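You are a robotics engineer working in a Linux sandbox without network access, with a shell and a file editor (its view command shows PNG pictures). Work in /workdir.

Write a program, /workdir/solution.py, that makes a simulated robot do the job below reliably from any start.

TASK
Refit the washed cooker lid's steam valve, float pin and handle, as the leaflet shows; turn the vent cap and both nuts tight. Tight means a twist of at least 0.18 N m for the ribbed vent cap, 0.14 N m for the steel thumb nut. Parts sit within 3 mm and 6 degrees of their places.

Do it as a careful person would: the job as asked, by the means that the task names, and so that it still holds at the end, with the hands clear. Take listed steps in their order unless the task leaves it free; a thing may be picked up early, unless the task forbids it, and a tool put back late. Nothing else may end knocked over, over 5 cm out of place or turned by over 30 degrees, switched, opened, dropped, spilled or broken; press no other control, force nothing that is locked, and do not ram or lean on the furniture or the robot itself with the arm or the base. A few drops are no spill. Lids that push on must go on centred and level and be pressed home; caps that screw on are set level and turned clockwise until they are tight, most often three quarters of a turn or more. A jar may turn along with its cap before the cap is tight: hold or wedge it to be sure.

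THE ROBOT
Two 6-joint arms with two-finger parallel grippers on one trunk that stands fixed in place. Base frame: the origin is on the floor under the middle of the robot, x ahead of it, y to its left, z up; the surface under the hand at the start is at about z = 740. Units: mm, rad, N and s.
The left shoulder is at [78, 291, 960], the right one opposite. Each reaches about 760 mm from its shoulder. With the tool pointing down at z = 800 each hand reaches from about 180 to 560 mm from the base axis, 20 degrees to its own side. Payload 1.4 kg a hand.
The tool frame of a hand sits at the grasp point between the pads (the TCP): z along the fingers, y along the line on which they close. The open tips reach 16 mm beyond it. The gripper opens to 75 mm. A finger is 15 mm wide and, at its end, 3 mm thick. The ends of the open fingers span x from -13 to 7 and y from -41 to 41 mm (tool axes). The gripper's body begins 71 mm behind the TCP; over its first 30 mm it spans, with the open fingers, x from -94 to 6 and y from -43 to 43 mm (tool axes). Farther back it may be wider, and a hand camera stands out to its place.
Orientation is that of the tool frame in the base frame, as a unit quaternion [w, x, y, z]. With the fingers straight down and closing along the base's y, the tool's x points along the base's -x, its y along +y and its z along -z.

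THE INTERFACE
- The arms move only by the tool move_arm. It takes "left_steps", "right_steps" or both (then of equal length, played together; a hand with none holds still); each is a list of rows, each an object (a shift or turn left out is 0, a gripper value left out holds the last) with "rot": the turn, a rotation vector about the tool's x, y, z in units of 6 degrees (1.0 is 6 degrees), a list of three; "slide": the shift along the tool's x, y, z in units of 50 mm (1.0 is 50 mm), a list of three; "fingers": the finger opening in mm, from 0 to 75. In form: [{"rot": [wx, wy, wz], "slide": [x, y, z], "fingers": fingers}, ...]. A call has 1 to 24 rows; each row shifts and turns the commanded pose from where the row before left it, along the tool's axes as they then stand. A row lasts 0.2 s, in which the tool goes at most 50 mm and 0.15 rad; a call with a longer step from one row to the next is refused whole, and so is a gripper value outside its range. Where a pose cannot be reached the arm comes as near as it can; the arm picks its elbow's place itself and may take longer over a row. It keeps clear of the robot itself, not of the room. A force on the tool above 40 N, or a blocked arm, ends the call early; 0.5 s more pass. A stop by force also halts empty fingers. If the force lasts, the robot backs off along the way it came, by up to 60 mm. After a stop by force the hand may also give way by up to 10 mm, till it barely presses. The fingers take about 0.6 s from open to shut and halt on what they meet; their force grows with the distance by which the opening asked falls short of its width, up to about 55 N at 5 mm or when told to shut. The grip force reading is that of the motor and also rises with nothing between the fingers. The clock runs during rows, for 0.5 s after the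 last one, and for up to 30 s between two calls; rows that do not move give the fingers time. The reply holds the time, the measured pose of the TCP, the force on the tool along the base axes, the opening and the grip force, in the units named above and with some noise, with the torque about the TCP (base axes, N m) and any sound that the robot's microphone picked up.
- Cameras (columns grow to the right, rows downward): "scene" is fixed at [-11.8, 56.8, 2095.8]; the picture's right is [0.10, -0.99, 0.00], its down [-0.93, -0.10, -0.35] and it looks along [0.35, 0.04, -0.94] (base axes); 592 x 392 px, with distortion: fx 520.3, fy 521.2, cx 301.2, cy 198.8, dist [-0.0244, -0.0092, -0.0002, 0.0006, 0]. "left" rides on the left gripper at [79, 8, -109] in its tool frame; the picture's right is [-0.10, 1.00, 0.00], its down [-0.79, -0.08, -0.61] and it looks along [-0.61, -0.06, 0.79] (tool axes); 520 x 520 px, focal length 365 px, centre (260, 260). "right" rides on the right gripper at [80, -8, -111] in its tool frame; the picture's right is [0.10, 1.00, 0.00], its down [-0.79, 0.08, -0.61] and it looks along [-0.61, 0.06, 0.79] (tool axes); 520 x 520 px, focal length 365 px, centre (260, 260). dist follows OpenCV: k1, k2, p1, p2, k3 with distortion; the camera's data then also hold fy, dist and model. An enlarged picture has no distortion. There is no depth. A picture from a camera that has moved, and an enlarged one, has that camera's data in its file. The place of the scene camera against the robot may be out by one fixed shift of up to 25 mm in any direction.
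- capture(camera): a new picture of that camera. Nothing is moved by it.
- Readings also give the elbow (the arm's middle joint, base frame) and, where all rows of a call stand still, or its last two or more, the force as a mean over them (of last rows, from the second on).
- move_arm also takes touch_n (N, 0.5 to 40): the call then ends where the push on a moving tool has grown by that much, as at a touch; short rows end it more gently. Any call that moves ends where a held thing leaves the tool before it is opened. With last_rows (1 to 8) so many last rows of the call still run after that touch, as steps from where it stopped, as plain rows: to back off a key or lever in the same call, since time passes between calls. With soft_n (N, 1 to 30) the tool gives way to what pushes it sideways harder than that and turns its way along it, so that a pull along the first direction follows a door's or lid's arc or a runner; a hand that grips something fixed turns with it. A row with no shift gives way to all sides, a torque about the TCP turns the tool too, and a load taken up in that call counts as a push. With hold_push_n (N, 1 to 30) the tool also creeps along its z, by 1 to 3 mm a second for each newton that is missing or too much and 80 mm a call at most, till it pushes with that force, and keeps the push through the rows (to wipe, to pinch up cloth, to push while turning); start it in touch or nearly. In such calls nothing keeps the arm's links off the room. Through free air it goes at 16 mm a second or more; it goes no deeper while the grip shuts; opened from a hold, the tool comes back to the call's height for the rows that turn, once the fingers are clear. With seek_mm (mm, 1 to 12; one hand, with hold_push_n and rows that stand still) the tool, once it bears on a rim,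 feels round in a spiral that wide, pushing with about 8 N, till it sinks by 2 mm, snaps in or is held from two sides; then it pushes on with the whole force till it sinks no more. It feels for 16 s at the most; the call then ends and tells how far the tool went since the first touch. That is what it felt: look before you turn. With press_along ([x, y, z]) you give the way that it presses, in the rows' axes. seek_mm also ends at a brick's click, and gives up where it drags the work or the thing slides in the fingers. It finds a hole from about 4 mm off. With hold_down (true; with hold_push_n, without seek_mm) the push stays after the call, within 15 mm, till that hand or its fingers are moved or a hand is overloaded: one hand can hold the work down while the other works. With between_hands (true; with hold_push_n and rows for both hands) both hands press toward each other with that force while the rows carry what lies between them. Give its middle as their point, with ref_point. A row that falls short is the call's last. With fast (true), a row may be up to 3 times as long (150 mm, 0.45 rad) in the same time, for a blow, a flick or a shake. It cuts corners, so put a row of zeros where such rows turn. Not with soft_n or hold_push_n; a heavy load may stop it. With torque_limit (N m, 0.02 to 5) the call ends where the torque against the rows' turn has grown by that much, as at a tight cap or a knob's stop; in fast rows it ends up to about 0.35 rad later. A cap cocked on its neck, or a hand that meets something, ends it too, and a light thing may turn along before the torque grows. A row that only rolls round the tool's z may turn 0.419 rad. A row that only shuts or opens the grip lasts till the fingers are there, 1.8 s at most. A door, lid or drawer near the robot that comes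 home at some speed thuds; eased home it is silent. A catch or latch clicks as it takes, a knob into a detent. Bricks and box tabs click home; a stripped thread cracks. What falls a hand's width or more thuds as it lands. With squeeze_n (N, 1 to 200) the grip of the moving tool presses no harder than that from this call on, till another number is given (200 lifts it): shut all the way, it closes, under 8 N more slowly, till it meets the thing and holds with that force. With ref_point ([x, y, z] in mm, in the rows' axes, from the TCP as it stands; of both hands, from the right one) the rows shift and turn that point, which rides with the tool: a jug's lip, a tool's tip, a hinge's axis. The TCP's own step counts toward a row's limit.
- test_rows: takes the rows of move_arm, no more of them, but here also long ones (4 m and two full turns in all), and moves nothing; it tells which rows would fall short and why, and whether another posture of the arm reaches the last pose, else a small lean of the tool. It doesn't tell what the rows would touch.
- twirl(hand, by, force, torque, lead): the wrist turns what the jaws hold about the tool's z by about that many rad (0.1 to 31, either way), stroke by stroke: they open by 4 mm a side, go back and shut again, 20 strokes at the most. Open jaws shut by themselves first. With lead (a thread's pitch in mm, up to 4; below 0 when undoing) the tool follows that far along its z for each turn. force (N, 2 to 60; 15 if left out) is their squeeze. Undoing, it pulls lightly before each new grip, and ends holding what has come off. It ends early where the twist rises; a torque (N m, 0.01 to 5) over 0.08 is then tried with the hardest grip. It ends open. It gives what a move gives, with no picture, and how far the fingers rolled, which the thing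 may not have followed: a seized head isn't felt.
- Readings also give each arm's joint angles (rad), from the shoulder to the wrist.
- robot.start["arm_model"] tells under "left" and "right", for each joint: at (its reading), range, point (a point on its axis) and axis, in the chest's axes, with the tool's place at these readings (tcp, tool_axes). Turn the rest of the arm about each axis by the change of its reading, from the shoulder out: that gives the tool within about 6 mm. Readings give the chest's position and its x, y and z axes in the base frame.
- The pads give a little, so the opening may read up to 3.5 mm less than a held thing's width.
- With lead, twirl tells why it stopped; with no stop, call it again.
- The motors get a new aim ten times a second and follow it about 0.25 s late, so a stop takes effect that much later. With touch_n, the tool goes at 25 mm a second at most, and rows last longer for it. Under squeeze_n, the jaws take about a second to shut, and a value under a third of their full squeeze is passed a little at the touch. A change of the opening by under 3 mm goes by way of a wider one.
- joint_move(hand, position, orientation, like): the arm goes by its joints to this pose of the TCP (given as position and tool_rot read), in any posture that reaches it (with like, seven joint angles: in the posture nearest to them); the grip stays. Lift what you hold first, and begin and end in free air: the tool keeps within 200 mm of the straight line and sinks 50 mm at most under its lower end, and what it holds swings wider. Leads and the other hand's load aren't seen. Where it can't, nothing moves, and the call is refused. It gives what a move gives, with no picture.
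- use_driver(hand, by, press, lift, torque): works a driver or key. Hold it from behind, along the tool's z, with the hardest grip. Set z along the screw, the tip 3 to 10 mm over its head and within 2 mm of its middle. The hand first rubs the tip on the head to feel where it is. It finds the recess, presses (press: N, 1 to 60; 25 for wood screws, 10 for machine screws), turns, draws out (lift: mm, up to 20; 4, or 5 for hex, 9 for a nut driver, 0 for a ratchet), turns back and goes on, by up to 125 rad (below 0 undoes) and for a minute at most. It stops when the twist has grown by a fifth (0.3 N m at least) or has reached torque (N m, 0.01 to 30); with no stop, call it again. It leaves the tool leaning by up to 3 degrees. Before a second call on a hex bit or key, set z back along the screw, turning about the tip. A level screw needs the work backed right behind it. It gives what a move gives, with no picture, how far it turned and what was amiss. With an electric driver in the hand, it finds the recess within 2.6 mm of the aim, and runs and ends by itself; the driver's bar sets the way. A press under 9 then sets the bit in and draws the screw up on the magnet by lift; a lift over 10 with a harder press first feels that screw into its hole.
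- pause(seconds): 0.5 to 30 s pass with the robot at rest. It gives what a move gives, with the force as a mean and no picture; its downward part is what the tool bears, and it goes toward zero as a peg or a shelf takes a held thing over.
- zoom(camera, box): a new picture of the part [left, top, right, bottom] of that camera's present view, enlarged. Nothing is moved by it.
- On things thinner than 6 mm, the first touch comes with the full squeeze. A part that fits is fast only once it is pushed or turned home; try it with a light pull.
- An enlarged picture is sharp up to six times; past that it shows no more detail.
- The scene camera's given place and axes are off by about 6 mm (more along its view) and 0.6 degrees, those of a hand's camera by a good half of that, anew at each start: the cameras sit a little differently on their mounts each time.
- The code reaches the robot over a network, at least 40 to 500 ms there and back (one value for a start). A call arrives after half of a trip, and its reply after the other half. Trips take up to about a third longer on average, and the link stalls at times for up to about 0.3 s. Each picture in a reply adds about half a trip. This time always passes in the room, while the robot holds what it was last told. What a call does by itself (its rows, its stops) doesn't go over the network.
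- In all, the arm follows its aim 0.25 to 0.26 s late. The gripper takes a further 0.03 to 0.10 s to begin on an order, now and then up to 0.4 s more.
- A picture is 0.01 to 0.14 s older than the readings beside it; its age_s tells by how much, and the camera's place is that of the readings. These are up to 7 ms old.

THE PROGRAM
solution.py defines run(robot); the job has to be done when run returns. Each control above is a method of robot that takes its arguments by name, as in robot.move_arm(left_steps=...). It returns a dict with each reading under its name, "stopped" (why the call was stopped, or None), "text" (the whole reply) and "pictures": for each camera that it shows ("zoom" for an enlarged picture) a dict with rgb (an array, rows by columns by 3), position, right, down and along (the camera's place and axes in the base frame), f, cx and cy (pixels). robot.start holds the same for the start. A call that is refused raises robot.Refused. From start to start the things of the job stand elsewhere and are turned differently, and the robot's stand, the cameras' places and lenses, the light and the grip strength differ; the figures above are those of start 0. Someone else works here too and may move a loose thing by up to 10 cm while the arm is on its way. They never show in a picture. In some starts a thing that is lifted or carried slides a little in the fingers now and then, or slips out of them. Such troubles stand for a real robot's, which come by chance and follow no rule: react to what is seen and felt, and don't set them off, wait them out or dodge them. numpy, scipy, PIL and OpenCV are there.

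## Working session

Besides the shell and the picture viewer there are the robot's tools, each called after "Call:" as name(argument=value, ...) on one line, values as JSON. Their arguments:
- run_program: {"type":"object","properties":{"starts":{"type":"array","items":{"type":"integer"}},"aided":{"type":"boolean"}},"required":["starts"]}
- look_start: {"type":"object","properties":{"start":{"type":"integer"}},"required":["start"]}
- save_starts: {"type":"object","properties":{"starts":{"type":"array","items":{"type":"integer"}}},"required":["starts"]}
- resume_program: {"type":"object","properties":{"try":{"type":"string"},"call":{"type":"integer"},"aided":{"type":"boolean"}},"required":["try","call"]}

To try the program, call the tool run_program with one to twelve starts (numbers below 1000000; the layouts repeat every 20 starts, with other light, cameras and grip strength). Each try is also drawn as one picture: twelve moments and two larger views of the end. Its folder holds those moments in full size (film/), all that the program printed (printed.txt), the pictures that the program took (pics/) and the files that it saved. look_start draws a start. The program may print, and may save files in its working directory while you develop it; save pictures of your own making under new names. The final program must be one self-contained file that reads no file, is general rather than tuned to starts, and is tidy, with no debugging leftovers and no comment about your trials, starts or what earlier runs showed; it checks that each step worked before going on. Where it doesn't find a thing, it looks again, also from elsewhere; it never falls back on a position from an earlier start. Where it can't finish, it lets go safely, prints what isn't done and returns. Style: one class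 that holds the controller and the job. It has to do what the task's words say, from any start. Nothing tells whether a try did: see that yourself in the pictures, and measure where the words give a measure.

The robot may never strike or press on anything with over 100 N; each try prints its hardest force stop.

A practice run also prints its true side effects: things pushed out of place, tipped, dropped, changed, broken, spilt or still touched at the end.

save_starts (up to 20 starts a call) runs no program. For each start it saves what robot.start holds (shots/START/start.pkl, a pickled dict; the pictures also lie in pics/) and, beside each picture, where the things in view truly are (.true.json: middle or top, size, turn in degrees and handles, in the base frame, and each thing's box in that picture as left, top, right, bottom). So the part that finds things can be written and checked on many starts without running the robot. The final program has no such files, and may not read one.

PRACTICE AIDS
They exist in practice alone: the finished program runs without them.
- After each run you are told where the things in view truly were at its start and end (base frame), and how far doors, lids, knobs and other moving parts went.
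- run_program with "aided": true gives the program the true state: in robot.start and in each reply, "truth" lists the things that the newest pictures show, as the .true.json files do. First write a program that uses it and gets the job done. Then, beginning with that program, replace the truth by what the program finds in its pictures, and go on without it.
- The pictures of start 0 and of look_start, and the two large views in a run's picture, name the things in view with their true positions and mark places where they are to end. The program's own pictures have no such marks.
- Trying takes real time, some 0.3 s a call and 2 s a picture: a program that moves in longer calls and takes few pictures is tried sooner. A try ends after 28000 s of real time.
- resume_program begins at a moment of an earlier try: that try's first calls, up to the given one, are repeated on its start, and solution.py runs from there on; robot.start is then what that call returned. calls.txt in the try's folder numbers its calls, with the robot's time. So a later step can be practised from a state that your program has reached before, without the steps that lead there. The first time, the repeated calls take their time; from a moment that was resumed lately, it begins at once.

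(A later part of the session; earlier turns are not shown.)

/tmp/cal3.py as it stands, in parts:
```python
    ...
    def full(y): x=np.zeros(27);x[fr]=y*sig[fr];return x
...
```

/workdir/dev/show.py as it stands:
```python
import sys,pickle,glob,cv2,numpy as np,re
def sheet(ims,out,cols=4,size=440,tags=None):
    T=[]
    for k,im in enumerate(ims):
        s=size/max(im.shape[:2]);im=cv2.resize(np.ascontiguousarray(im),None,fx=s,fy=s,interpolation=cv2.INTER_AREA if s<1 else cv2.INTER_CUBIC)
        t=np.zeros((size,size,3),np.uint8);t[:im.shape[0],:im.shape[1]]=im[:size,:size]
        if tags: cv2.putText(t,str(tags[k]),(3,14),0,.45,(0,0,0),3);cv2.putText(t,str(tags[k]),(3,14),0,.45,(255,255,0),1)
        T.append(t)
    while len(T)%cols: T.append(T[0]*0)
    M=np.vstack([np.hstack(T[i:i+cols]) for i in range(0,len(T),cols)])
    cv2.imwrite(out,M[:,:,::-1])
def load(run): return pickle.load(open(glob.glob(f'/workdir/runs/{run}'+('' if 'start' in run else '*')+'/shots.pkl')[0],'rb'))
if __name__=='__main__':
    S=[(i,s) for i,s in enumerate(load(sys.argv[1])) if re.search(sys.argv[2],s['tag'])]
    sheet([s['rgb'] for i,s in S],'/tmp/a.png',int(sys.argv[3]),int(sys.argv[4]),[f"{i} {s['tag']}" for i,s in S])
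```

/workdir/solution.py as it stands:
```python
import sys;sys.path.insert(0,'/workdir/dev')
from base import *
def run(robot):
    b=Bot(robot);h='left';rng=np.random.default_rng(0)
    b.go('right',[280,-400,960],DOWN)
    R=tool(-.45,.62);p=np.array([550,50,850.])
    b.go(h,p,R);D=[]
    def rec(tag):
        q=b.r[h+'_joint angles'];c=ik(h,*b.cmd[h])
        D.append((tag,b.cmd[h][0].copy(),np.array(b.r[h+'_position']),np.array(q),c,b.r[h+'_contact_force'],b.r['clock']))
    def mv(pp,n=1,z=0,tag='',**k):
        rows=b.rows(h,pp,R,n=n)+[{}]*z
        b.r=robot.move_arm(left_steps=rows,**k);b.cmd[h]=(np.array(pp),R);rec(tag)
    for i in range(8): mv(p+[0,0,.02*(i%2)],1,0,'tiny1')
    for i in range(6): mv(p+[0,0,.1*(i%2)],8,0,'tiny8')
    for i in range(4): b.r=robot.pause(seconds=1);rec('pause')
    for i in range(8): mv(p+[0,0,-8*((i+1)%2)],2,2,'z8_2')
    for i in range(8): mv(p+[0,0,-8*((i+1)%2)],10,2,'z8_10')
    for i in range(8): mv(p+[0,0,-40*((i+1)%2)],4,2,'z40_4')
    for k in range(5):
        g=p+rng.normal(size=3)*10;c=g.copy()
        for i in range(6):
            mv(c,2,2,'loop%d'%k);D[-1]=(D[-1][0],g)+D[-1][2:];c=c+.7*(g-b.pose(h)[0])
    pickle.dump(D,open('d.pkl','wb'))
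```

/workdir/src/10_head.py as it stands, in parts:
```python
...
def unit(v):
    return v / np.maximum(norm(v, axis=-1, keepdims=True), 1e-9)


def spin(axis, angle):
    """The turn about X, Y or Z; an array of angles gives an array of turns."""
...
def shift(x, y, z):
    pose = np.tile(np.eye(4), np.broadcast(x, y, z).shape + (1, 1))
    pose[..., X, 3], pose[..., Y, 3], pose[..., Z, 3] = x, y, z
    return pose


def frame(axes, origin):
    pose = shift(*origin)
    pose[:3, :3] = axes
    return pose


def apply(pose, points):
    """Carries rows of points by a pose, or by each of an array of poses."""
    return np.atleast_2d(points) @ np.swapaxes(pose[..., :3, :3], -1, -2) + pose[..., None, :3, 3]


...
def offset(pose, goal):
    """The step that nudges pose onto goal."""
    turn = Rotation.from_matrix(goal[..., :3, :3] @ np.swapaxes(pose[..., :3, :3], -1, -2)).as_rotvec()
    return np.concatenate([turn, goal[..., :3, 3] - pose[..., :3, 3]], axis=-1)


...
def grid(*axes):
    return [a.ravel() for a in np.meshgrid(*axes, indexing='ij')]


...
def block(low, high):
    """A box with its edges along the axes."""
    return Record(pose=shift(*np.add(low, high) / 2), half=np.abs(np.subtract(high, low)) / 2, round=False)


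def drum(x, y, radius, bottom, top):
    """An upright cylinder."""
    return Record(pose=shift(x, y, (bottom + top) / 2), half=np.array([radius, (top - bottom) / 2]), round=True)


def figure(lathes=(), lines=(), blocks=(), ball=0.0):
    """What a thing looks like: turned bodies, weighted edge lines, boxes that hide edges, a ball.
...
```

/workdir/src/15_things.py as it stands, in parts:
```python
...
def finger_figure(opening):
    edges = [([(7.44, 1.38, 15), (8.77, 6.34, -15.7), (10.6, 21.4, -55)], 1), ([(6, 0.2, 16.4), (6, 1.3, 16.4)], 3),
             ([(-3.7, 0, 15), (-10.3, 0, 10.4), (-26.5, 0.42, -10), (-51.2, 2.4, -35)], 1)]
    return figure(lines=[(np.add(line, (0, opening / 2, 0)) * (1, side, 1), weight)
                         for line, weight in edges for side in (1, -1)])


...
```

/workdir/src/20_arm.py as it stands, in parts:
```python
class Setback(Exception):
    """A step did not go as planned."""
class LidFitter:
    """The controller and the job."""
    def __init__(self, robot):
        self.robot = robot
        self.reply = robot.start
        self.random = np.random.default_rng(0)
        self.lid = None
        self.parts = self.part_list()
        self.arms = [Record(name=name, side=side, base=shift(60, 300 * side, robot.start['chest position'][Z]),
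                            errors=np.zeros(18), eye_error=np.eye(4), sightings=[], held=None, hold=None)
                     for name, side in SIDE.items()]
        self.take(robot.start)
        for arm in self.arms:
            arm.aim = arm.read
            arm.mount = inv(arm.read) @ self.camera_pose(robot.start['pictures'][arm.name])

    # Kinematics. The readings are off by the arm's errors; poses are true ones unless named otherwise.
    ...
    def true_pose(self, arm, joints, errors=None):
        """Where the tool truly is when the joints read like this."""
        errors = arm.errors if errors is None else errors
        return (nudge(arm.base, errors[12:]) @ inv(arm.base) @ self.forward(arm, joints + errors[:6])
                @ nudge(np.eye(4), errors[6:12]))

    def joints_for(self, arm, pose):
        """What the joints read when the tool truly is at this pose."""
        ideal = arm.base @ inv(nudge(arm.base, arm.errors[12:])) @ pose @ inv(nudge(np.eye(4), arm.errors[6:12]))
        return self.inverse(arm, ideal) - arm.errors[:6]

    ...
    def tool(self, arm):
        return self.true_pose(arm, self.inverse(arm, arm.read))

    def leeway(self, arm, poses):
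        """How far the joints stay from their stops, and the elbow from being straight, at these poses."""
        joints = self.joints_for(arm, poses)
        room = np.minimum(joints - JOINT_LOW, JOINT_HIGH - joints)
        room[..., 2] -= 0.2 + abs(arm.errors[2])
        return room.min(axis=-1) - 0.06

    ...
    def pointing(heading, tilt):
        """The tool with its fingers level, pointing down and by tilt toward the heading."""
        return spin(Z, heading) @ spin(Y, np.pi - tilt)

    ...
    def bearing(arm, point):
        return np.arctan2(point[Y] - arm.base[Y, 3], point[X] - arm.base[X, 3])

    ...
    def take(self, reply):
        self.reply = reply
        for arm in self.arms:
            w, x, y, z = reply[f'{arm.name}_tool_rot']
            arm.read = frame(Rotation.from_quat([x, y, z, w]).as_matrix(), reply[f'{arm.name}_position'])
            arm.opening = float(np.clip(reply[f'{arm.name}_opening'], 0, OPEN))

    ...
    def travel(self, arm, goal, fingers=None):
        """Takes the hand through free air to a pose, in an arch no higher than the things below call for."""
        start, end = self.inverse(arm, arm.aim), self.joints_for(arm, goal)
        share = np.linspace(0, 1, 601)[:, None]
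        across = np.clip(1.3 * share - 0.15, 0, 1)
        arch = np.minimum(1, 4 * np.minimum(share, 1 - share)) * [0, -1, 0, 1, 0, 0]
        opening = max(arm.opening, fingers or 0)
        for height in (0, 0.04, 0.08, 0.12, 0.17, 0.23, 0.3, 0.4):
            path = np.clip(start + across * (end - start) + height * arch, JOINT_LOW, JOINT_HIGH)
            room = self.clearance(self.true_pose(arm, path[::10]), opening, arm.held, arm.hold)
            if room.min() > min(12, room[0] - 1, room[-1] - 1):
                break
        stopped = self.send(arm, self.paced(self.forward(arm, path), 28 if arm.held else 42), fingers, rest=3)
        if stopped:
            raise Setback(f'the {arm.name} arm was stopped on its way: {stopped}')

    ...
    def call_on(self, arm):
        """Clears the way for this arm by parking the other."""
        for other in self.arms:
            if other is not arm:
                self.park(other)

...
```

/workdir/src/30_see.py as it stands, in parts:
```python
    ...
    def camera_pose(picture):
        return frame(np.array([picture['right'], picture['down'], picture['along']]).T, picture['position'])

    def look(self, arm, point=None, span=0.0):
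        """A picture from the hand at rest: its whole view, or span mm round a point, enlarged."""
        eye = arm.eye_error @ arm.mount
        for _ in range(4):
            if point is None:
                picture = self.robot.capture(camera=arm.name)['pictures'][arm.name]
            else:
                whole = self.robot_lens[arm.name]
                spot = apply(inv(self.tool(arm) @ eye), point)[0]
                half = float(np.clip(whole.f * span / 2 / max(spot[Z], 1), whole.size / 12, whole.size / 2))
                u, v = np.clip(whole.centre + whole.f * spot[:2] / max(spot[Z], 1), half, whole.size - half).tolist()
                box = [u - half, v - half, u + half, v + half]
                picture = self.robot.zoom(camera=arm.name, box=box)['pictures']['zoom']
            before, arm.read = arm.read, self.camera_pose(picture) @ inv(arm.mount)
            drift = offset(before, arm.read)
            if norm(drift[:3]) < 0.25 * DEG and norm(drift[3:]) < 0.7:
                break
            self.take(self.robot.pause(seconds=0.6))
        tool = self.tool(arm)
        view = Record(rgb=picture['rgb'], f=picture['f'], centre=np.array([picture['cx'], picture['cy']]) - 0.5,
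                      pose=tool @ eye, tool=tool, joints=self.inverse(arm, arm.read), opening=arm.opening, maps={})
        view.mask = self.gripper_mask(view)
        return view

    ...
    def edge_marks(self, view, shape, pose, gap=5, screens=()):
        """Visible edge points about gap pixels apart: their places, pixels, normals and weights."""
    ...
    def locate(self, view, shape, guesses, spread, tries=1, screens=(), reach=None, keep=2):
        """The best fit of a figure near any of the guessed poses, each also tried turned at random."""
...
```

```bash
cd /workdir/src && python3 - <<'E'
import re
s=open('20_arm.py').read()
s=s.replace("""            arm.aim = arm.read
            arm.mount = inv(arm.read) @ self.camera_pose(robot.start['pictures'][arm.name])
""","""            picture = robot.start['pictures'][arm.name]
            arm.aim, arm.mount = arm.read, inv(arm.read) @ self.camera_pose(picture)
            arm.lens = Record(f=picture['f'], centre=np.array([picture['cx'], picture['cy']]), size=len(picture['rgb']))
""")
s=s.replace("arm.opening = float(np.clip(reply[f'{arm.name}_opening'], 0, OPEN))","arm.opening = reply[f'{arm.name}_opening']")
open('20_arm.py','w').write(s)
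s=open('30_see.py').read()
s=s.replace("                whole = self.robot_lens[arm.name]\n","").replace("eye = arm.eye_error @ arm.mount\n","eye, lens = arm.eye_error @ arm.mount, arm.lens\n").replace("whole.","lens.")
open('30_see.py','w').write(s)
E
cat > 17_parts.py <<'E'
def handle_figure():
    lines, lathes, blocks = [], [], [block((-40, -8, 30), (40, 8, 40))]
    for end in (1, -1):
        lathes.append((72 * end, 0, [(3.6, 0, 0.5, 0), (12, 0, 1, 1), (12, 6.2, 1, 0), (3.6, 6.2, 2, 0)]))
        blocks += [block((30 * end, -8, 0), (40 * end, 8, 40)), block((30 * end, -8.8, 0), (67 * end, 8.8, 5.3))]
        for side in (1, -1):
            edges = ([(0, 8, 40), (40, 8, 40), (40, 8, 5.3)], [(0, 8, 30), (30, 8, 30), (30, 8, 5.3)],
                     [(40, 8.8, 5.3), (63, 8.8, 5.3)], [(30, 0, 0), (30, 8.8, 0), (63, 8.8, 0)],
                     [(40, 0, 40), (40, 8, 40)])
            lines += [(np.multiply(edge, (end, side, 1)), 1) for edge in edges]
    return figure(lathes, lines, blocks)


def lathe(*profile):
    return figure([(0, 0, profile)])


def hull_points(solids):
    """Points on the corners and rims of these solids."""
    return np.vstack([apply(solid.pose, np.vstack([arc(0, 0, z, solid.half[0], pieces=24) for z in (-solid.half[1],
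                                                                                                  solid.half[1])])
                            if solid.round else np.column_stack(grid(*[(-h, h) for h in solid.half])))
                      for solid in solids])


def gripper_points(opening):
    """Points on the hand's surface in the tool frame, each with the berth that it needs."""
    points = []
    for z in (16.2, 13, 10.4, 6, 1, -4, -10, -18, -26, -35, -48, -62):
        front, back, thick = (np.interp(z, FINGER[:, 0], column) for column in FINGER.T[1:])
        points += [(x, side * (opening / 2 + y), z, (16.2 - z) / 13) for x in np.linspace(front, back, 3)
                   for y in (0, thick) for side in (1, -1)]
    points += [(x, y, z, 8) for x in (-94, -60, -26, 6) for y in (-45, -15, 15, 45) for z in (-71, -101)]
    points += [(84, 0, -116, 27), (55, 0, -135, 18), (-44, 0, -166, 55), (-44, 0, -230, 55)]
    return np.array(points)


E
cat > 40_room.py <<'E'
    # The room, as solids to keep clear of.

    def fixtures(self):
        """The things that stay where they are, each with its pose."""
        ground = [block((-500, -2000, 0), (2000, 2000, TABLE_Z)), block((-500, -420, 0), (150, 420, 905))]
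        if self.lid is None:
            return [(np.eye(4), solid) for solid in ground]
        table, board = TABLE_Z - PLATE_Z, BOARD_Z - PLATE_Z
        work = [block((-105, -250, table), (195, 510, board)), block((-100, -125, table), (100, 125, -7)),
                block((-85, -110, table), (85, 110, 0)), block((215, -70, table), (400, 360, 20)),
                block((270, -70, table), (400, 360, 240)), drum(*NECK, 21.5, 0, 16), drum(*GUIDE, 9.5, 0, 13)]
        work += [drum(*place, 3, 0, 18) for place in STUDS]
        work += [drum(-65, 435, 15, table, board + 10), drum(-70, 380, 15, table, board + 10)]
        return [(np.eye(4), solid) for solid in ground] + [(self.lid, solid) for solid in work]

    def solids(self, leave_out=None):
        return self.fixtures() + [(part.pose, solid) for part in self.parts for solid in part.solids
                                  if part.pose is not None and part is not leave_out]

    @staticmethod
    def distances(points, solids):
        """From each point to the nearest of the solids; below 0 inside one."""
        nearest = np.full(points.shape[:-1], 50.0 + 55.0)
        low, high = points.reshape(-1, 3).min(axis=0), points.reshape(-1, 3).max(axis=0)
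        for pose, solid in solids:
            pose = pose @ solid.pose
            if norm(np.clip(pose[:3, 3], low, high) - pose[:3, 3]) < norm(solid.half) + 50:
                local = np.abs((points - pose[:3, 3]) @ pose[:3, :3])
                if solid.round:
                    local = np.stack([np.hypot(local[..., X], local[..., Y]), local[..., Z]], axis=-1)
                beyond = local - solid.half
                nearest = np.minimum(nearest, norm(np.maximum(beyond, 0), axis=-1) + np.minimum(beyond.max(axis=-1), 0))
        return nearest

    def clearance(self, poses, opening, part=None, hold=None):
        """The room round the hand at each pose. The part is no obstacle; with a hold, it rides along."""
        points = gripper_points(opening)
        if hold is not None:
            points = np.vstack([points, np.pad(apply(hold, part.points[::3]), ((0, 0), (0, 1)))])
        return (self.distances(apply(poses, points[:, :3]), self.solids(part)) - points[:, 3]).min(axis=-1)

    def vantages(self, arm, point, distance, headings, tilts, cants=0.0):
        """Poses from which the camera sees the point at that distance, beyond the fingertips."""
        spot = apply(arm.eye_error @ arm.mount, distance * unit(np.array([0, -0.33, 1])))[0]
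        return (shift(*point) @ self.pointing(self.bearing(arm, point) + headings, tilts) @ spin(X, cants)
                @ shift(*-spot))

    # Calibration.

    def find_lid(self, arm):
        """Looks over the table for the lid, which from then on gives the measure for all places."""
        for x, y, tilt in ((530, 0, 15), (620, 0, 25), (440, 0, 10), (530, 200, 15), (530, -200, 15), (530, 0, 30)):
            self.travel(arm, self.vantages(arm, (x, y, PLATE_Z), 370, 0.0, tilt * DEG), OPEN)
            view = self.look(arm)
            fit = self.locate(view, LID, [shift(x, y, PLATE_Z)], self.spread((5, 5, 6), 45), 70, reach=250, keep=4)
            fit = self.refine([(view, LID)], fit.pose, fit.pose, self.spread(8, 100))
            if fit.score > 0.55 and fit.marks > 80:
                errors = self.fit_errors(arm, [self.sighting(view, fit)], lid_known=False)
                seen = self.true_pose(arm, view.joints, errors) @ inv(view.tool) @ fit.pose
                self.lid = shift(seen[X, 3], seen[Y, 3], PLATE_Z)
                arm.sightings.append(self.sighting(view, fit))
                arm.errors = self.fit_errors(arm, arm.sightings)
                return
        raise Setback('the lid is not to be seen')

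    def sighting(self, view, fit):
        """What a fit of the lid tells about the arm, weighted by the fit's and the arm's scatter."""
        lever = np.eye(6)
        lever[3:, :3] = np.cross(fit.pose[:3, 3] - view.tool[:3, 3], np.eye(3))
        scatter = inv(fit.certainty) + lever @ np.diag(self.spread(0.12, 0.5) ** 2) @ lever.T
        return Record(joints=view.joints, lid=inv(view.pose) @ fit.pose, weight=inv(np.linalg.cholesky(scatter)))

    def misfit(self, arm, sightings, errors, lid_known=True):
        joints, lids, weights = (np.array([getattr(s, key) for s in sightings]) for key in ('joints', 'lid', 'weight'))
        seen = self.true_pose(arm, joints, errors) @ arm.eye_error @ arm.mount @ lids
        lid = self.lid if lid_known else shift(seen[0, X, 3], seen[0, Y, 3], PLATE_Z)
        return np.einsum('nij,nj->ni', weights, offset(lid, seen))

    def fit_errors(self, arm, sightings, lid_known=True):
        def misses(scaled):
            miss = self.misfit(arm, sightings, scaled * ARM_SPREAD, lid_known).ravel()
            return np.r_[miss / (1 + (miss / 4) ** 2) ** 0.25, scaled]
        return least_squares(misses, arm.errors / ARM_SPREAD).x * ARM_SPREAD

    def calibrate(self, arm):
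        """Learns the arm's errors from views of the lid, and the camera's seat from views of the fingers."""
        self.call_on(arm)
        if self.lid is None:
            self.find_lid(arm)
        views = []
        for attempt in range(18):
            known = len(arm.sightings)
            self.travel(arm, self.fresh_vantage(arm, [view.joints for view in views]), (OPEN, OPEN, 24)[attempt % 3])
            views.append(self.look(arm))
            spread, tries = [(self.spread(4, 30), 70), (self.spread(2, 12), 30), (self.spread(1, 6), 10)][
                (known > 0) + (known > 2)]
            fit = self.locate(views[-1], LID, [self.lid], spread, tries, keep=3)
            fit = self.refine([(views[-1], LID)], fit.pose, fit.pose, self.spread(8, 100), reaches=(5, 3, 2, 2))
            if fit.score > 0.55 and fit.marks > 80:
                arm.sightings.append(self.sighting(views[-1], fit))
                arm.errors = self.fit_errors(arm, arm.sightings)
            agreeing = norm(self.misfit(arm, arm.sightings, arm.errors), axis=1) < 5 if arm.sightings else []
            if sum(agreeing) >= 8:
                arm.sightings = [sighting for sighting, good in zip(arm.sightings, agreeing) if good]
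                self.fit_fingers(arm, views)
                arm.errors = self.fit_errors(arm, arm.sightings)
                return
        raise Setback(f'the {arm.name} arm could not be calibrated')

    def fresh_vantage(self, arm, earlier):
        """A view of the lid in a posture unlike the earlier ones; nearer and bolder once the arm is known."""
        bold = min(1.0, (len(arm.sightings) + 0.5) / 3)
        headings, tilts, cants = self.random.uniform((-70, -25, -20), (70, 22, 20), (200, 3)).T * bold * DEG
        poses = self.vantages(arm, self.lid[:3, 3], 350 - 70 * bold, headings, tilts + 18 * DEG, cants)
        fitness = np.minimum(self.leeway(arm, poses) - 0.1, (self.clearance(poses, OPEN) - 30) / 100)
        joints = self.joints_for(arm, poses) * (1, 1, 1, 1, 1.5, 0.6)
        novelty = norm(joints[:, None] - np.array(earlier) * (1, 1, 1, 1, 1.5, 0.6), axis=2).min(axis=1) if earlier else 0
        return poses[np.argmax(novelty + 20 * np.minimum(fitness, 0))]

    def fit_fingers(self, arm, views):
        views = views + [self.look(arm, apply(self.tool(arm), (0, 0, 0)), arm.opening + 30)]
        sights = [(Record(**{**vars(view), 'pose': arm.mount, 'mask': None}), finger_figure(view.opening))
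                  for view in views]
        spread = self.spread(0.5, 3)
        starts = [self.locate(view, shape, [np.eye(4)], spread, 6) for view, shape in sights[:4]]
        fit = self.refine(sights, max(starts, key=lambda start: start.score).pose, np.eye(4), spread,
                          reaches=(8, 5, 3, 2, 2))
        if fit.score < 0.35:
            raise Setback(f'the {arm.name} fingers are not to be made out')
        arm.eye_error = inv(fit.pose)

E
cat > 50_plan.py <<'E'
    @staticmethod
    def part_list():
        return []

E
cat > 90_tail.py <<'E'

def run(robot):
    LidFitter(robot).run()
E
cd /workdir && cat > dev/devmix.py <<'E'
# dev-only mixin: logging, pictures with overlays, checkpoints
import pickle,time,os,json,numpy as np,cv2
np.set_printoptions(precision=2,suppress=True,linewidth=220)
class Count:
    def __init__(s,robot,owner): s._r=robot;s._o=owner;s.start=robot.start;s.Refused=robot.Refused;s.n=0
    def __getattr__(s,k):
        f=getattr(s._r,k)
        def g(**a):
            r=f(**a);s.n+=1
            if r.get('truth'): s._o.truth=r['truth']
            if k not in('zoom','capture'):
                h=a.get('hand') or ('left' if 'left_steps' in a else 'right')
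                if r.get('stopped') or 'sound' in r['text'].lower() or 'hear' in r['text'].lower() or k=='twirl': s._o.log('  CALL',k,'stopped:',r.get('stopped'),'|',[l for l in r['text'].split('\n') if not l.startswith(('left_','right_','chest','clock'))])
            return r
        return g
def make(Base,mod):
  class Dev(Base):
    def __init__(s,robot):
        s.f=open('log.txt','a');s.t0=time.time();s.truth=s.truth0=robot.start.get('truth');s.views=[];s.step='';s.last=None
        os.makedirs('v',exist_ok=True)
        super().__init__(Count(robot,s))
    def log(s,*a): print(f'[{s.robot.n if hasattr(s,"robot") else 0} {time.time()-s.t0:.0f}s]',*a,file=s.f,flush=True)
    def look(s,arm,point=None,span=0.):
        s.flush();v=super().look(arm,point,span);v.id=s.robot.n;v.arm=arm.name;v.fits=[];v.step=s.step;s.last=v;return v
    def flush(s):
        v=s.last
        if v is not None:
            d={k:x for k,x in vars(v).items() if k not in('maps','mask','rgb')};d['png']=cv2.imencode('.png',v.rgb)[1]
            pickle.dump(d,open(f'v/{v.id:04d}.pkl','wb'))
        s.last=None
    def refine(s,sights,pose,guess,spread,screens=(),**k):
        r=super().refine(sights,pose,guess,spread,screens,**k)
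        for v,shape in sights:
            if hasattr(v,'fits'):
                name='lid' if shape is mod['LID'] else next((p.name for p in s.parts if p.shape is shape),'other')
                v.fits.append(dict(name=name,pose=r.pose,score=r.score,spots=s.edge_marks(v,shape,r.pose,5,screens)[1].astype(np.float32)))
        return r
    def save_state(s,tag=''):
        st=dict(lid=s.lid,arms=s.arms,parts=[{k:x for k,x in vars(p).items()} for p in s.parts],n=s.robot.n,truth0=s.truth0)
        pickle.dump(st,open(f'state_{s.robot.n}.pkl','wb'));s.log('STATE',s.robot.n,tag)
    def load_state(s,path):
        st=pickle.load(open(path,'rb'));s.lid=st['lid'];s.arms=st['arms'];s.robot.n=st['n'];s.truth0=st['truth0']
        for p,d in zip(s.parts,st['parts']):
            for k,x in d.items():
                if k in('pose','done','failures','doubt'): setattr(p,k,x)
        for a in s.arms:
            if a.held is not None: a.held=next(p for p in s.parts if p.name==a.held.name)
  return Dev
E
cat > dev/vv.py <<'E'
# vv.py run ids(comma, a-b ranges, or regex on step) [cols size] [raw]
import sys,glob,pickle,cv2,numpy as np,re
sys.path.insert(0,'/workdir/dev')
from show import sheet
def rundir(run): return sorted(glob.glob(f'/workdir/runs/{run}'+('' if 'start' in run else '*')))[0]
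def loadv(f):
    d=pickle.load(open(f,'rb'));d['rgb']=cv2.imdecode(d['png'],1);return d
def overlay(d,best=True):
    im=d['rgb'].copy();B={}
    for f in d['fits']:
        if f['name'] not in B or f['score']>=B[f['name']]['score']-.03: B[f['name']]=f
    for f in B.values():
        if f['name']=='other' or f['score']<.3 and len(B)>2: continue
        for p in f['spots']: cv2.circle(im,tuple(np.round(p*8).astype(int)),6,(0,255,0) if f['name']!='lid' else (0,200,255),-1,cv2.LINE_AA,3)
    return im,' '.join(f"{k[:5]}{f['score']:.2f}" for k,f in B.items() if k!='other')
if __name__=='__main__':
    ims,tags=[],[]
    for spec in sys.argv[1].split('+'):
        run,sel=spec.split(':')
        for f in sorted(glob.glob(rundir(run)+'/v/*.pkl')):
            i=int(f[-8:-4])
            if re.fullmatch(r'[\d,\-]+',sel):
                if not any(int(r.split('-')[0])<=i<=int(r.split('-')[-1]) for r in sel.split(',')): continue
                d=loadv(f)
            else:
                d=loadv(f)
                if not re.search(sel,d['step']): continue
            im,t=overlay(d);ims.append(d['rgb'] if 'raw' in sys.argv else im);tags.append(f"{i} {d['arm'][0]} {t}")
    sheet(ims[:48],'/tmp/a.png',int(sys.argv[2]) if len(sys.argv)>2 else 4,int(sys.argv[3]) if len(sys.argv)>3 else 400,tags)
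E
cat > build.sh <<'E'
#!/bin/bash
# build.sh [dev tail]: core.py is the program proper; solution.py gets the dev tail if one is named
cd /workdir; cat src/[0-9]*.py > core.py; cp core.py solution.py
[ -n "$1" ] && cat "$1" >> solution.py
python3 -c "import solution" && wc -l core.py
E
chmod +x build.sh
cat > dev/t_cal.py <<'E'

import sys; sys.path.insert(0,'/workdir/dev')
import devmix
def run(robot):
    s=devmix.make(LidFitter,globals())(robot)
    try:
        for arm in s.arms:
            s.step='cal';s.calibrate(arm)
            s.log(arm.name,'dq',arm.errors[:6]/DEG,'E',arm.errors[6:9]/DEG,arm.errors[9:12],'B',arm.errors[12:15]/DEG,arm.errors[15:])
            s.log('misfit',norm(s.misfit(arm,arm.sightings,arm.errors),axis=1),'eye',offset(np.eye(4),arm.eye_error)/np.r_[[DEG]*3,1,1,1],'lid',s.lid[:3,3])
        s.save_state()
        for arm in s.arms[::-1]:
            s.call_on(arm);s.step='survey'
            for x,y in ((330,-330),(500,-330),(680,-330),(680,-80),(500,-80),(330,-80)):
                p=(x,y if arm.side<0 else 150-y,750)
                t=np.arange(-10,40,3)*DEG;P=s.vantages(arm,p,350,0*t,t,0*t)
                f=np.minimum(np.minimum(s.leeway(arm,P)-.1,(s.clearance(P,OPEN)-30)/100),0)*20-abs(t-5*DEG)
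                s.travel(arm,P[f.argmax()],OPEN);s.look(arm)
    finally: s.flush()
E
./build.sh dev/t_cal.py
```

```text
690 core.py
```

Call:
run_program(starts=[1,4,8,9], aided=true)

```text
start 1: the program ran to its end; ended at 163 s after 124 calls; force stops 0; side effects: none; picture: runs/009_start1/film.png
truly, at the start (base frame, mm): orange sealing ring middle [598.0, 134.0, 756.0], turned -119.0 degrees; steam valve body middle [354.0, 288.0, 754.0], turned 135.0 degrees; steel valve ball middle [357.0, 378.0, 748.0], turned 177.0 degrees; red float pin middle [392.0, 236.0, 751.0], turned 0.0 degrees; bow handle middle [510.0, -198.0, 772.0], turned 0.0 degrees; ribbed vent cap middle [614.0, 318.0, 771.0], turned -139.0 degrees; steel thumb nut middle [388.0, -223.0, 747.0], turned -8.0 degrees; steel thumb nut middle [589.0, -255.0, 759.0], turned -141.0 degrees; spare cooker lid middle [515.0, -33.0, 776.0], turned -90.0 degrees; grey work board middle [560.0, 97.0, 755.0], turned -90.0 degrees
truly, at the end (base frame, mm): orange sealing ring middle [598.0, 134.0, 756.0], turned -119.0 degrees; steam valve body middle [354.0, 288.0, 754.0], turned 135.0 degrees; steel valve ball middle [357.0, 378.0, 748.0], turned 177.0 degrees; red float pin middle [392.0, 236.0, 751.0], turned 0.0 degrees; bow handle middle [510.0, -198.0, 772.0], turned 0.0 degrees; steel thumb nut middle [388.0, -223.0, 747.0], turned -8.0 degrees; steel thumb nut middle [589.0, -255.0, 759.0], turned -141.0 degrees; grey work board middle [560.0, 97.0, 755.0], turned -90.0 degrees; spare cooker lid middle [515.0, -33.0, 776.0], turned -90.0 degrees

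start 4: the program ran to its end; ended at 138 s after 107 calls; force stops 0; side effects: none; picture: runs/009_start4/film.png
truly, at the start (base frame, mm): orange sealing ring middle [370.0, 274.0, 744.0], turned -121.0 degrees; steam valve body middle [496.0, 196.0, 760.0], turned 99.0 degrees; steel valve ball middle [544.0, 475.0, 760.0], turned 131.0 degrees; red float pin middle [498.0, 414.0, 751.0], turned 90.0 degrees; bow handle middle [470.0, -308.0, 760.0], turned -42.0 degrees; ribbed vent cap middle [733.0, 215.0, 771.0], turned -116.0 degrees; steel thumb nut middle [474.0, -151.0, 747.0], turned -30.0 degrees; steel thumb nut middle [667.0, -275.0, 759.0], turned -125.0 degrees; spare cooker lid middle [615.0, -33.0, 776.0], turned -90.0 degrees
truly, at the end (base frame, mm): orange sealing ring middle [370.0, 274.0, 744.0], turned -121.0 degrees; steam valve body middle [496.0, 196.0, 760.0], turned 99.0 degrees; steel valve ball middle [544.0, 475.0, 760.0], turned 131.0 degrees; red float pin middle [498.0, 414.0, 751.0], turned 90.0 degrees; bow handle middle [470.0, -308.0, 760.0], turned -42.0 degrees; ribbed vent cap middle [733.0, 215.0, 771.0], turned -116.0 degrees; steel thumb nut middle [474.0, -151.0, 747.0], turned -30.0 degrees; steel thumb nut middle [667.0, -275.0, 759.0], turned -125.0 degrees

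start 8: the program ran to its end; ended at 154 s after 90 calls; force stops 0; side effects: none; picture: runs/009_start8/film.png
truly, at the start (base frame, mm): orange sealing ring middle [465.0, 284.0, 744.0], turned -73.0 degrees; steam valve body middle [501.0, 117.0, 754.0], turned 126.0 degrees; steel valve ball middle [496.0, 215.0, 748.0], turned 9.0 degrees; red float pin middle [755.0, 159.0, 763.0], turned 128.0 degrees; bow handle middle [519.0, -323.0, 760.0], turned 131.0 degrees; ribbed vent cap middle [576.0, 197.0, 771.0], turned -159.0 degrees; steel thumb nut middle [544.0, -200.0, 747.0], turned 134.0 degrees; steel thumb nut middle [712.0, -345.0, 747.0], turned 51.0 degrees
truly, at the end (base frame, mm): orange sealing ring middle [465.0, 284.0, 744.0], turned -73.0 degrees; steam valve body middle [501.0, 117.0, 754.0], turned 126.0 degrees; steel valve ball middle [496.0, 215.0, 748.0], turned 9.0 degrees; red float pin middle [755.0, 159.0, 763.0], turned 128.0 degrees; bow handle middle [519.0, -323.0, 760.0], turned 131.0 degrees; ribbed vent cap middle [576.0, 197.0, 771.0], turned -159.0 degrees; steel thumb nut middle [544.0, -200.0, 747.0], turned 134.0 degrees; steel thumb nut middle [712.0, -345.0, 747.0], turned 51.0 degrees

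start 9: the program ran to its end; ended at 187 s after 128 calls; force stops 0; side effects: none; picture: runs/009_start9/film.png
truly, at the start (base frame, mm): orange sealing ring middle [429.0, 581.0, 753.0], turned -32.0 degrees; steam valve body middle [547.0, 226.0, 766.0], turned 11.0 degrees; steel valve ball middle [577.0, 390.0, 760.0], turned -81.0 degrees; red float pin middle [393.0, 414.0, 751.0], turned 57.0 degrees; bow handle middle [578.0, -149.0, 772.0], turned -77.0 degrees; ribbed vent cap middle [391.0, 227.0, 766.0], turned -37.0 degrees; steel thumb nut middle [386.0, -209.0, 747.0], turned -50.0 degrees; steel thumb nut middle [516.0, -196.0, 747.0], turned -26.0 degrees; spare cooker lid middle [515.0, 67.0, 776.0], turned -90.0 degrees; grey work board middle [560.0, 197.0, 755.0], turned -90.0 degrees
truly, at the end (base frame, mm): steam valve body middle [547.0, 226.0, 766.0], turned 11.0 degrees; steel valve ball middle [577.0, 390.0, 760.0], turned -81.0 degrees; red float pin middle [393.0, 414.0, 751.0], turned 57.0 degrees; bow handle middle [578.0, -149.0, 772.0], turned -77.0 degrees; ribbed vent cap middle [391.0, 227.0, 766.0], turned -37.0 degrees; steel thumb nut middle [386.0, -209.0, 747.0], turned -50.0 degrees; steel thumb nut middle [516.0, -196.0, 747.0], turned -26.0 degrees; spare cooker lid middle [515.0, 67.0, 776.0], turned -90.0 degrees; grey work board middle [560.0, 197.0, 755.0], turned -90.0 degrees
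truly, parts that move: power strip switch turns from -12 (shut) to 12 (open) degrees: 12 at the start, 12 to 12 on the way, 12 at the end
```

```bash
cd /workdir; tail -n 20 runs/009*/log.txt; cat runs/009*/printed.txt; python3 dev/vv.py 009_start9:. 8 240
```

```text
==> runs/009_start1/log.txt <==
[67 103s] left dq [-0.18 -0.22 -0.67 -5.14 -0.51  0.78] E [0.37 0.5  0.01] [-1.07 -0.41  2.33] B [ 0.46 -0.02  0.08] [-6.95  4.6   0.77]
[67 103s] misfit [0.85 1.62 0.67 1.51 1.08 1.61 1.15 2.32] eye [-0.51 -0.46 -0.1  -4.88  0.38  2.36] lid [535.78 -31.88 777.5 ]
[92 164s] right dq [ 0.12 -0.23  0.66  1.68  0.92 -3.02] E [-0.48  0.41 -0.02] [-0.23  0.03  0.17] B [-0.41 -0.    0.05] [30.11  4.51  2.05]
[92 164s] misfit [1.75 2.02 1.5  1.87 1.71 1.09 1.18 1.92] eye [ 0.22 -0.43  0.58 -4.52 -0.11  0.98] lid [535.78 -31.88 777.5 ]
[92 164s] STATE 92 

==> runs/009_start4/log.txt <==
[64 91s] left dq [ 0.14  0.14  0.42  0.46 -0.28  2.11] E [ 0.23  0.39 -0.03] [0.9  0.38 1.  ] B [ 0.39 -0.11 -0.06] [-0.49  3.99  3.19]
[64 91s] misfit [1.48 1.82 1.88 2.27 1.78 3.99 1.2  2.03] eye [-0.46 -0.05 -0.28 -0.67 -0.83  4.88] lid [611.35 -32.97 777.5 ]
[82 142s] right dq [-0.26 -0.13  0.22  3.1  -2.29  0.27] E [-0.28  0.29 -0.02] [0.3  0.8  1.46] B [-0.51 -0.33 -0.12] [ 8.95 -5.85 -1.99]
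[82 142s] misfit [1.46 1.49 0.9  0.65 2.52 1.2  0.99 1.1 ] eye [ 0.24 -0.36  0.33  4.82  1.17 -3.46] lid [611.35 -32.97 777.5 ]
[82 142s] STATE 82 

==> runs/009_start8/log.txt <==
[39 87s] left dq [ 0.27 -0.36  0.23  1.78  1.47 -0.6 ] E [0.3  0.23 0.01] [ 0.1  -0.29  2.18] B [-0.23 -0.4  -0.12] [-12.44   5.89  -6.22]
[39 87s] misfit [1.49 0.64 0.7  2.72 1.36 1.85 1.35 2.88 1.25] eye [-0.36 -0.17 -0.75  4.36  0.08 -3.2 ] lid [648.48 -75.57 777.5 ]
[61 143s] right dq [-0.16 -0.07 -0.28  3.06 -1.87 -0.1 ] E [-0.25  0.37 -0.02] [-0.78  0.81  1.24] B [-0.25 -0.01 -0.07] [-7.24  1.57 -2.67]
[61 143s] misfit [3.19 1.73 0.64 1.89 1.9  2.32 1.42 1.33] eye [ 0.25 -0.14  0.32 -3.6   2.    6.59] lid [648.48 -75.57 777.5 ]
[61 143s] STATE 61 

==> runs/009_start9/log.txt <==
[60 103s] left dq [-0.01 -0.25  0.17 -0.12 -0.22 -1.56] E [0.25 0.34 0.02] [-1.2  -0.22 -0.65] B [ 0.31 -0.07  0.01] [ 4.76 -0.35 -2.07]
[60 103s] misfit [1.32 1.05 0.3  1.02 1.15 1.37 0.85 0.85] eye [-0.78 -0.77 -0.41  3.93 -0.37 -0.85] lid [520.79  66.   777.5 ]
[89 176s] right dq [ 0.4  -0.08  0.15  6.3  -0.3   3.52] E [-0.32  0.25  0.01] [0.1  0.43 0.72] B [-0.09  0.22  0.18] [31.4  -8.98 -0.46]
[89 176s] misfit [1.77 0.92 1.67 0.86 1.43 1.78 1.63 2.19] eye [ 0.27 -0.73  0.38 -0.73  0.32 -1.51] lid [520.79  66.   777.5 ]
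[89 176s] STATE 89 
```

View /tmp/a.png

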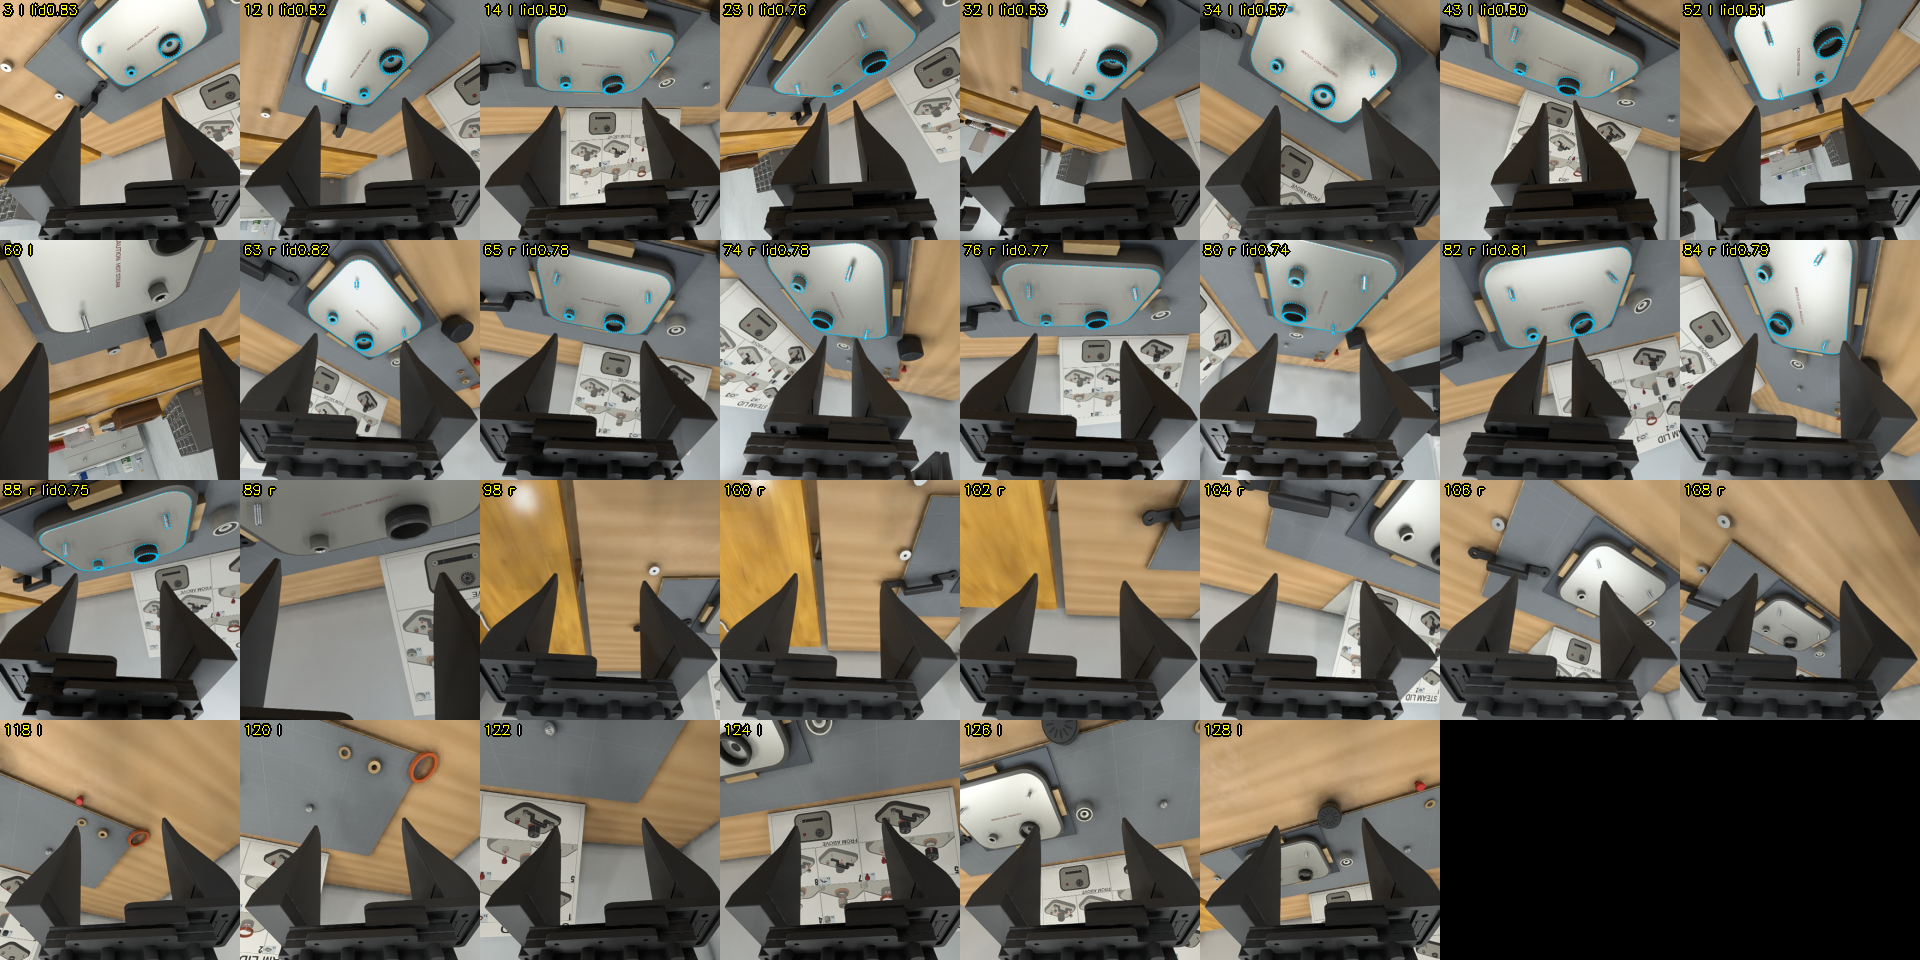

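```bash
cd /workdir; ls runs/009_start9/pics | head -20 | tr '\n' ' '; head -c 1500 runs/009_start9/calls.txt; python3 - <<'E'
import json,glob,numpy as np
np.set_printoptions(precision=4,suppress=True,linewidth=200)
for f in sorted(glob.glob('/workdir/runs/009_start9/pics/*.json'))[:20]:
    if 'true' in f: continue
    j=json.load(open(f));print(f[-16:],j['position'],j['along'],j['right'],j.get('age_s'))
E
```

```text
000_left.json 000_left.png 000_right.json 000_right.png 000_scene.json 000_scene.png 004_left.json 004_left.png 006_left.json 006_left.png 008_left.json 008_left.png 011_left.json 011_left.png 013_left.json 013_left.png 017_left.json 017_left.png 019_left.json 019_left.png 1 3.9 s move_arm
2 6.8 s move_arm
3 7.0 s capture
4 10.3 s move_arm
5 10.5 s capture
6 11.9 s pause
7 12.2 s capture
8 13.6 s pause
9 13.8 s capture
10 15.3 s pause
11 15.5 s capture
12 16.9 s pause
13 21.6 s move_arm
14 21.9 s capture
15 26.3 s move_arm
16 26.5 s capture
17 28.0 s pause
18 28.2 s capture
19 29.6 s pause
20 29.9 s capture
21 31.3 s pause
22 31.5 s capture
23 33.0 s pause
24 36.5 s move_arm
25 36.7 s capture
26 38.1 s pause
27 38.4 s capture
28 39.8 s pause
29 40.0 s capture
30 41.5 s pause
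31 41.7 s capture
32 43.1 s pause
33 48.4 s move_arm
34 48.6 s capture
35 52.1 s move_arm
36 52.3 s capture
37 53.7 s pause
38 54.0 s capture
39 55.4 s pause
40 55.6 s capture
41 57.1 s pause
42 57.3 s capture
43 58.7 s pause
44 64.3 s move_arm
45 64.5 s capture
46 66.0 s pause
47 66.2 s capture
48 67.6 s pause
49 67.8 s capture
50 69.3 s pause
51 69.5 s capture
52 70.9 s pause
53 71.5 s zoom
54 73.0 s pause
55 73.2 s zoom
56 74.6 s pause
57 74.8 s zoom
58 76.2 s pause
59 76.5 s zoom
60 77.9 s pause
61 83.5 s move_arm
62 87.7 s move_arm
63 87.9 s capture
64 91.8 s move_arm
65 92.1 s capture
66 96.3 s move_arm
67 96.6 s capture
68 98.1 s pause
69 98.3 s capture
70 99.7 s pause
71 99.9 s capture
72 101.4 s pause
73 101.6 s capture
74 103.0 s pause
75 107.6 s move_arm
76 107.9 s capture
77 113.0 s move_arm
78 113.2 s capture
79 114.6 s pause
80 114.8 s capture
81 120.0 s move_arm
82 120.3 s capture
83 124.9 s move_arm
84 125.1 s capture
85 130.2 s move_arm
86 130.4 s capture
8cs/000_left.json [230.2, 253.7, 1087.7] [0.6073, -0.056, -0.7925] [0.0974, 0.9952, 0.0044] 0.028
s/000_right.json [192.5, -21.9, 1087.9] [0.6084, 0.0729, -0.7902] [-0.1009, 0.9948, 0.0141] 0.039
s/000_scene.json [196.2, -653.6, 1196.7] [0.2483, 0.874, -0.4178] [0.9619, -0.2733, 0.0] 0.076
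cs/004_left.json [358.2, 122.6, 1083.5] [0.6412, -0.4764, -0.6017] [0.6089, 0.7929, 0.021] 0.028
cs/006_left.json [402.3, 227.5, 1018.9] [0.4618, -0.7054, -0.5377] [0.8492, 0.5268, 0.0382] 0.028
cs/008_left.json [402.2, 227.5, 1018.9] [0.4618, -0.7054, -0.5377] [0.8491, 0.5269, 0.0382] 0.019
cs/011_left.json [402.2, 227.5, 1018.9] [0.4619, -0.7054, -0.5377] [0.8491, 0.5269, 0.0382] 0.021
cs/013_left.json [402.2, 227.6, 1018.9] [0.4619, -0.7053, -0.5377] [0.8491, 0.527, 0.0381] 0.022
cs/017_left.json [314.6, -34.4, 963.3] [0.8611, 0.3465, -0.3722] [-0.3156, 0.9381, 0.143] 0.023
cs/019_left.json [319.8, 205.2, 916.8] [0.7309, -0.6442, -0.2255] [0.6824, 0.6847, 0.2561] 0.045
cs/022_left.json [319.8, 205.2, 916.8] [0.7309, -0.6442, -0.2255] [0.6824, 0.6847, 0.2561] 0.023
cs/024_left.json [319.8, 205.3, 916.8] [0.7309, -0.6441, -0.2255] [0.6824, 0.6847, 0.2561] 0.035
cs/026_left.json [319.8, 205.3, 916.8] [0.7309, -0.6441, -0.2255] [0.6824, 0.6847, 0.2561] 0.04
cs/030_left.json [486.7, 284.6, 950.5] [0.2208, -0.9129, -0.3434] [0.9112, 0.3187, -0.2614] 0.024
cs/032_left.json [486.8, 284.6, 950.5] [0.2209, -0.9129, -0.3433] [0.9112, 0.3188, -0.2613] 0.026
cs/034_left.json [486.8, 284.7, 950.5] [0.221, -0.9129, -0.3432] [0.9112, 0.3188, -0.2612] 0.028
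cs/036_left.json [486.8, 284.7, 950.5] [0.2211, -0.9129, -0.3432] [0.9112, 0.3189, -0.2611] 0.033
cs/041_left.json [422.3, 62.6, 1038.5] [0.5611, 0.1947, -0.8046] [-0.551, 0.8132, -0.1874] 0.019
cs/043_left.json [289.1, 14.1, 928.8] [0.9189, 0.2926, -0.2647] [-0.3534, 0.9087, -0.2224] 0.018
cs/046_left.json [289.0, 14.1, 928.8] [0.9189, 0.2926, -0.2647] [-0.3534, 0.9087, -0.2223] 0.043
```

```bash
cd /workdir; python3 - <<'E'
import sys;sys.path.insert(0,'dev')
from core import *
from show import load
import pickle
np.set_printoptions(precision=2,suppress=True,linewidth=200)
def mnt(r,p,h):
    w,x,y,z=r[h+'_tool_rot'];return inv(frame(Rotation.from_quat([x,y,z,w]).as_matrix(),r[h+'_position']))@LidFitter.camera_pose(p)
st=pickle.load(open('shots/9/start.pkl','rb'));M0=mnt(st,st['pictures']['left'],'left')
for s in load('006_start9'):
    if s['cam']=='left': print(s['tag'],offset(M0,mnt(s['read'],s,'left'))/np.r_[[DEG]*3,1,1,1],s['read']['left_tool_rot'])
for k in range(0,20,3):
    st=pickle.load(open(f'shots/{k}/start.pkl','rb'));print(k,offset(M0,mnt(st,st['pictures']['left'],'left'))/np.r_[[DEG]*3,1,1,1])
E
```

```text
fing75 [-0.01  0.07 -0.01  0.1  -0.34  0.07] [0.004, -0.001, 1.0, 0.001]
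fing40 [-0.03  0.07  0.02  0.06 -0.56  0.03] [0.001, -0.001, 1.0, 0.0]
fing0 [-0.05  0.07  0.03  0.16 -0.56  0.03] [0.001, -0.001, 1.0, 0.0]
fingz0 [-0.05  0.07  0.04  0.16 -0.56  0.03] [0.001, -0.001, 1.0, 0.0]
lid [-0.04  0.05 -0.02  0.32  0.02 -0.36] [0.105, 0.111, 0.98, -0.127]
lid [-0.02  0.11 -0.09  1.02 -0.32  0.1 ] [0.387, 0.0, 0.922, 0.029]
lid [-0.06 -0.07 -0.05  0.41 -0.45  0.14] [0.24, -0.066, 0.968, -0.039]
lid [ 0.03  0.1  -0.07  0.36 -0.23 -0.44] [0.182, 0.159, 0.966, 0.095]
lid [ 0.21  0.19 -0.03  1.48  0.3   0.73] [0.283, 0.098, 0.954, 0.025]
lid [ 0.06 -0.   -0.12  1.13 -0.02  0.03] [0.273, 0.482, 0.819, -0.15]
lid [ 0.01  0.09 -0.06  1.36 -0.14  0.21] [0.388, 0.266, 0.882, 0.003]
lid [-0.03 -0.06 -0.04  0.66 -0.25 -0.04] [0.144, 0.184, 0.972, 0.0]
lid [-0.08  0.03 -0.32  1.55  0.8   0.01] [0.337, 0.268, 0.885, -0.179]
lid [ 0.06 -0.1  -0.12  1.1  -0.23 -0.1 ] [0.336, 0.522, 0.773, -0.131]
lid [ 0.13 -0.01 -0.02  0.35  0.22 -0.08] [0.308, 0.234, 0.909, -0.153]
lid [-0.   -0.03 -0.03 -0.68  0.22 -1.01] [0.237, 0.348, 0.89, -0.177]
lid [ 0.08  0.04 -0.12  0.74 -0.08 -0.67] [0.388, 0.258, 0.878, -0.112]
lid [ 0.09 -0.05  0.01  1.05  0.25  0.4 ] [0.428, 0.172, 0.886, 0.04]
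0 [-0.05  0.02 -0.08 -1.64 -0.08  1.72]
3 [-0.22  0.01 -0.02  0.08 -0.99 -0.1 ]
6 [-0.12 -0.04 -0.13  0.86 -0.05  0.14]
9 [ 0.  0. -0.  0.  0.  0.]
12 [-0.11 -0.07 -0.07  0.98  0.16 -0.  ]
15 [-0.11 -0.1  -0.06  1.61 -0.43  0.08]
18 [-0.17  0.02 -0.01  0.28 -1.35 -0.04]
```

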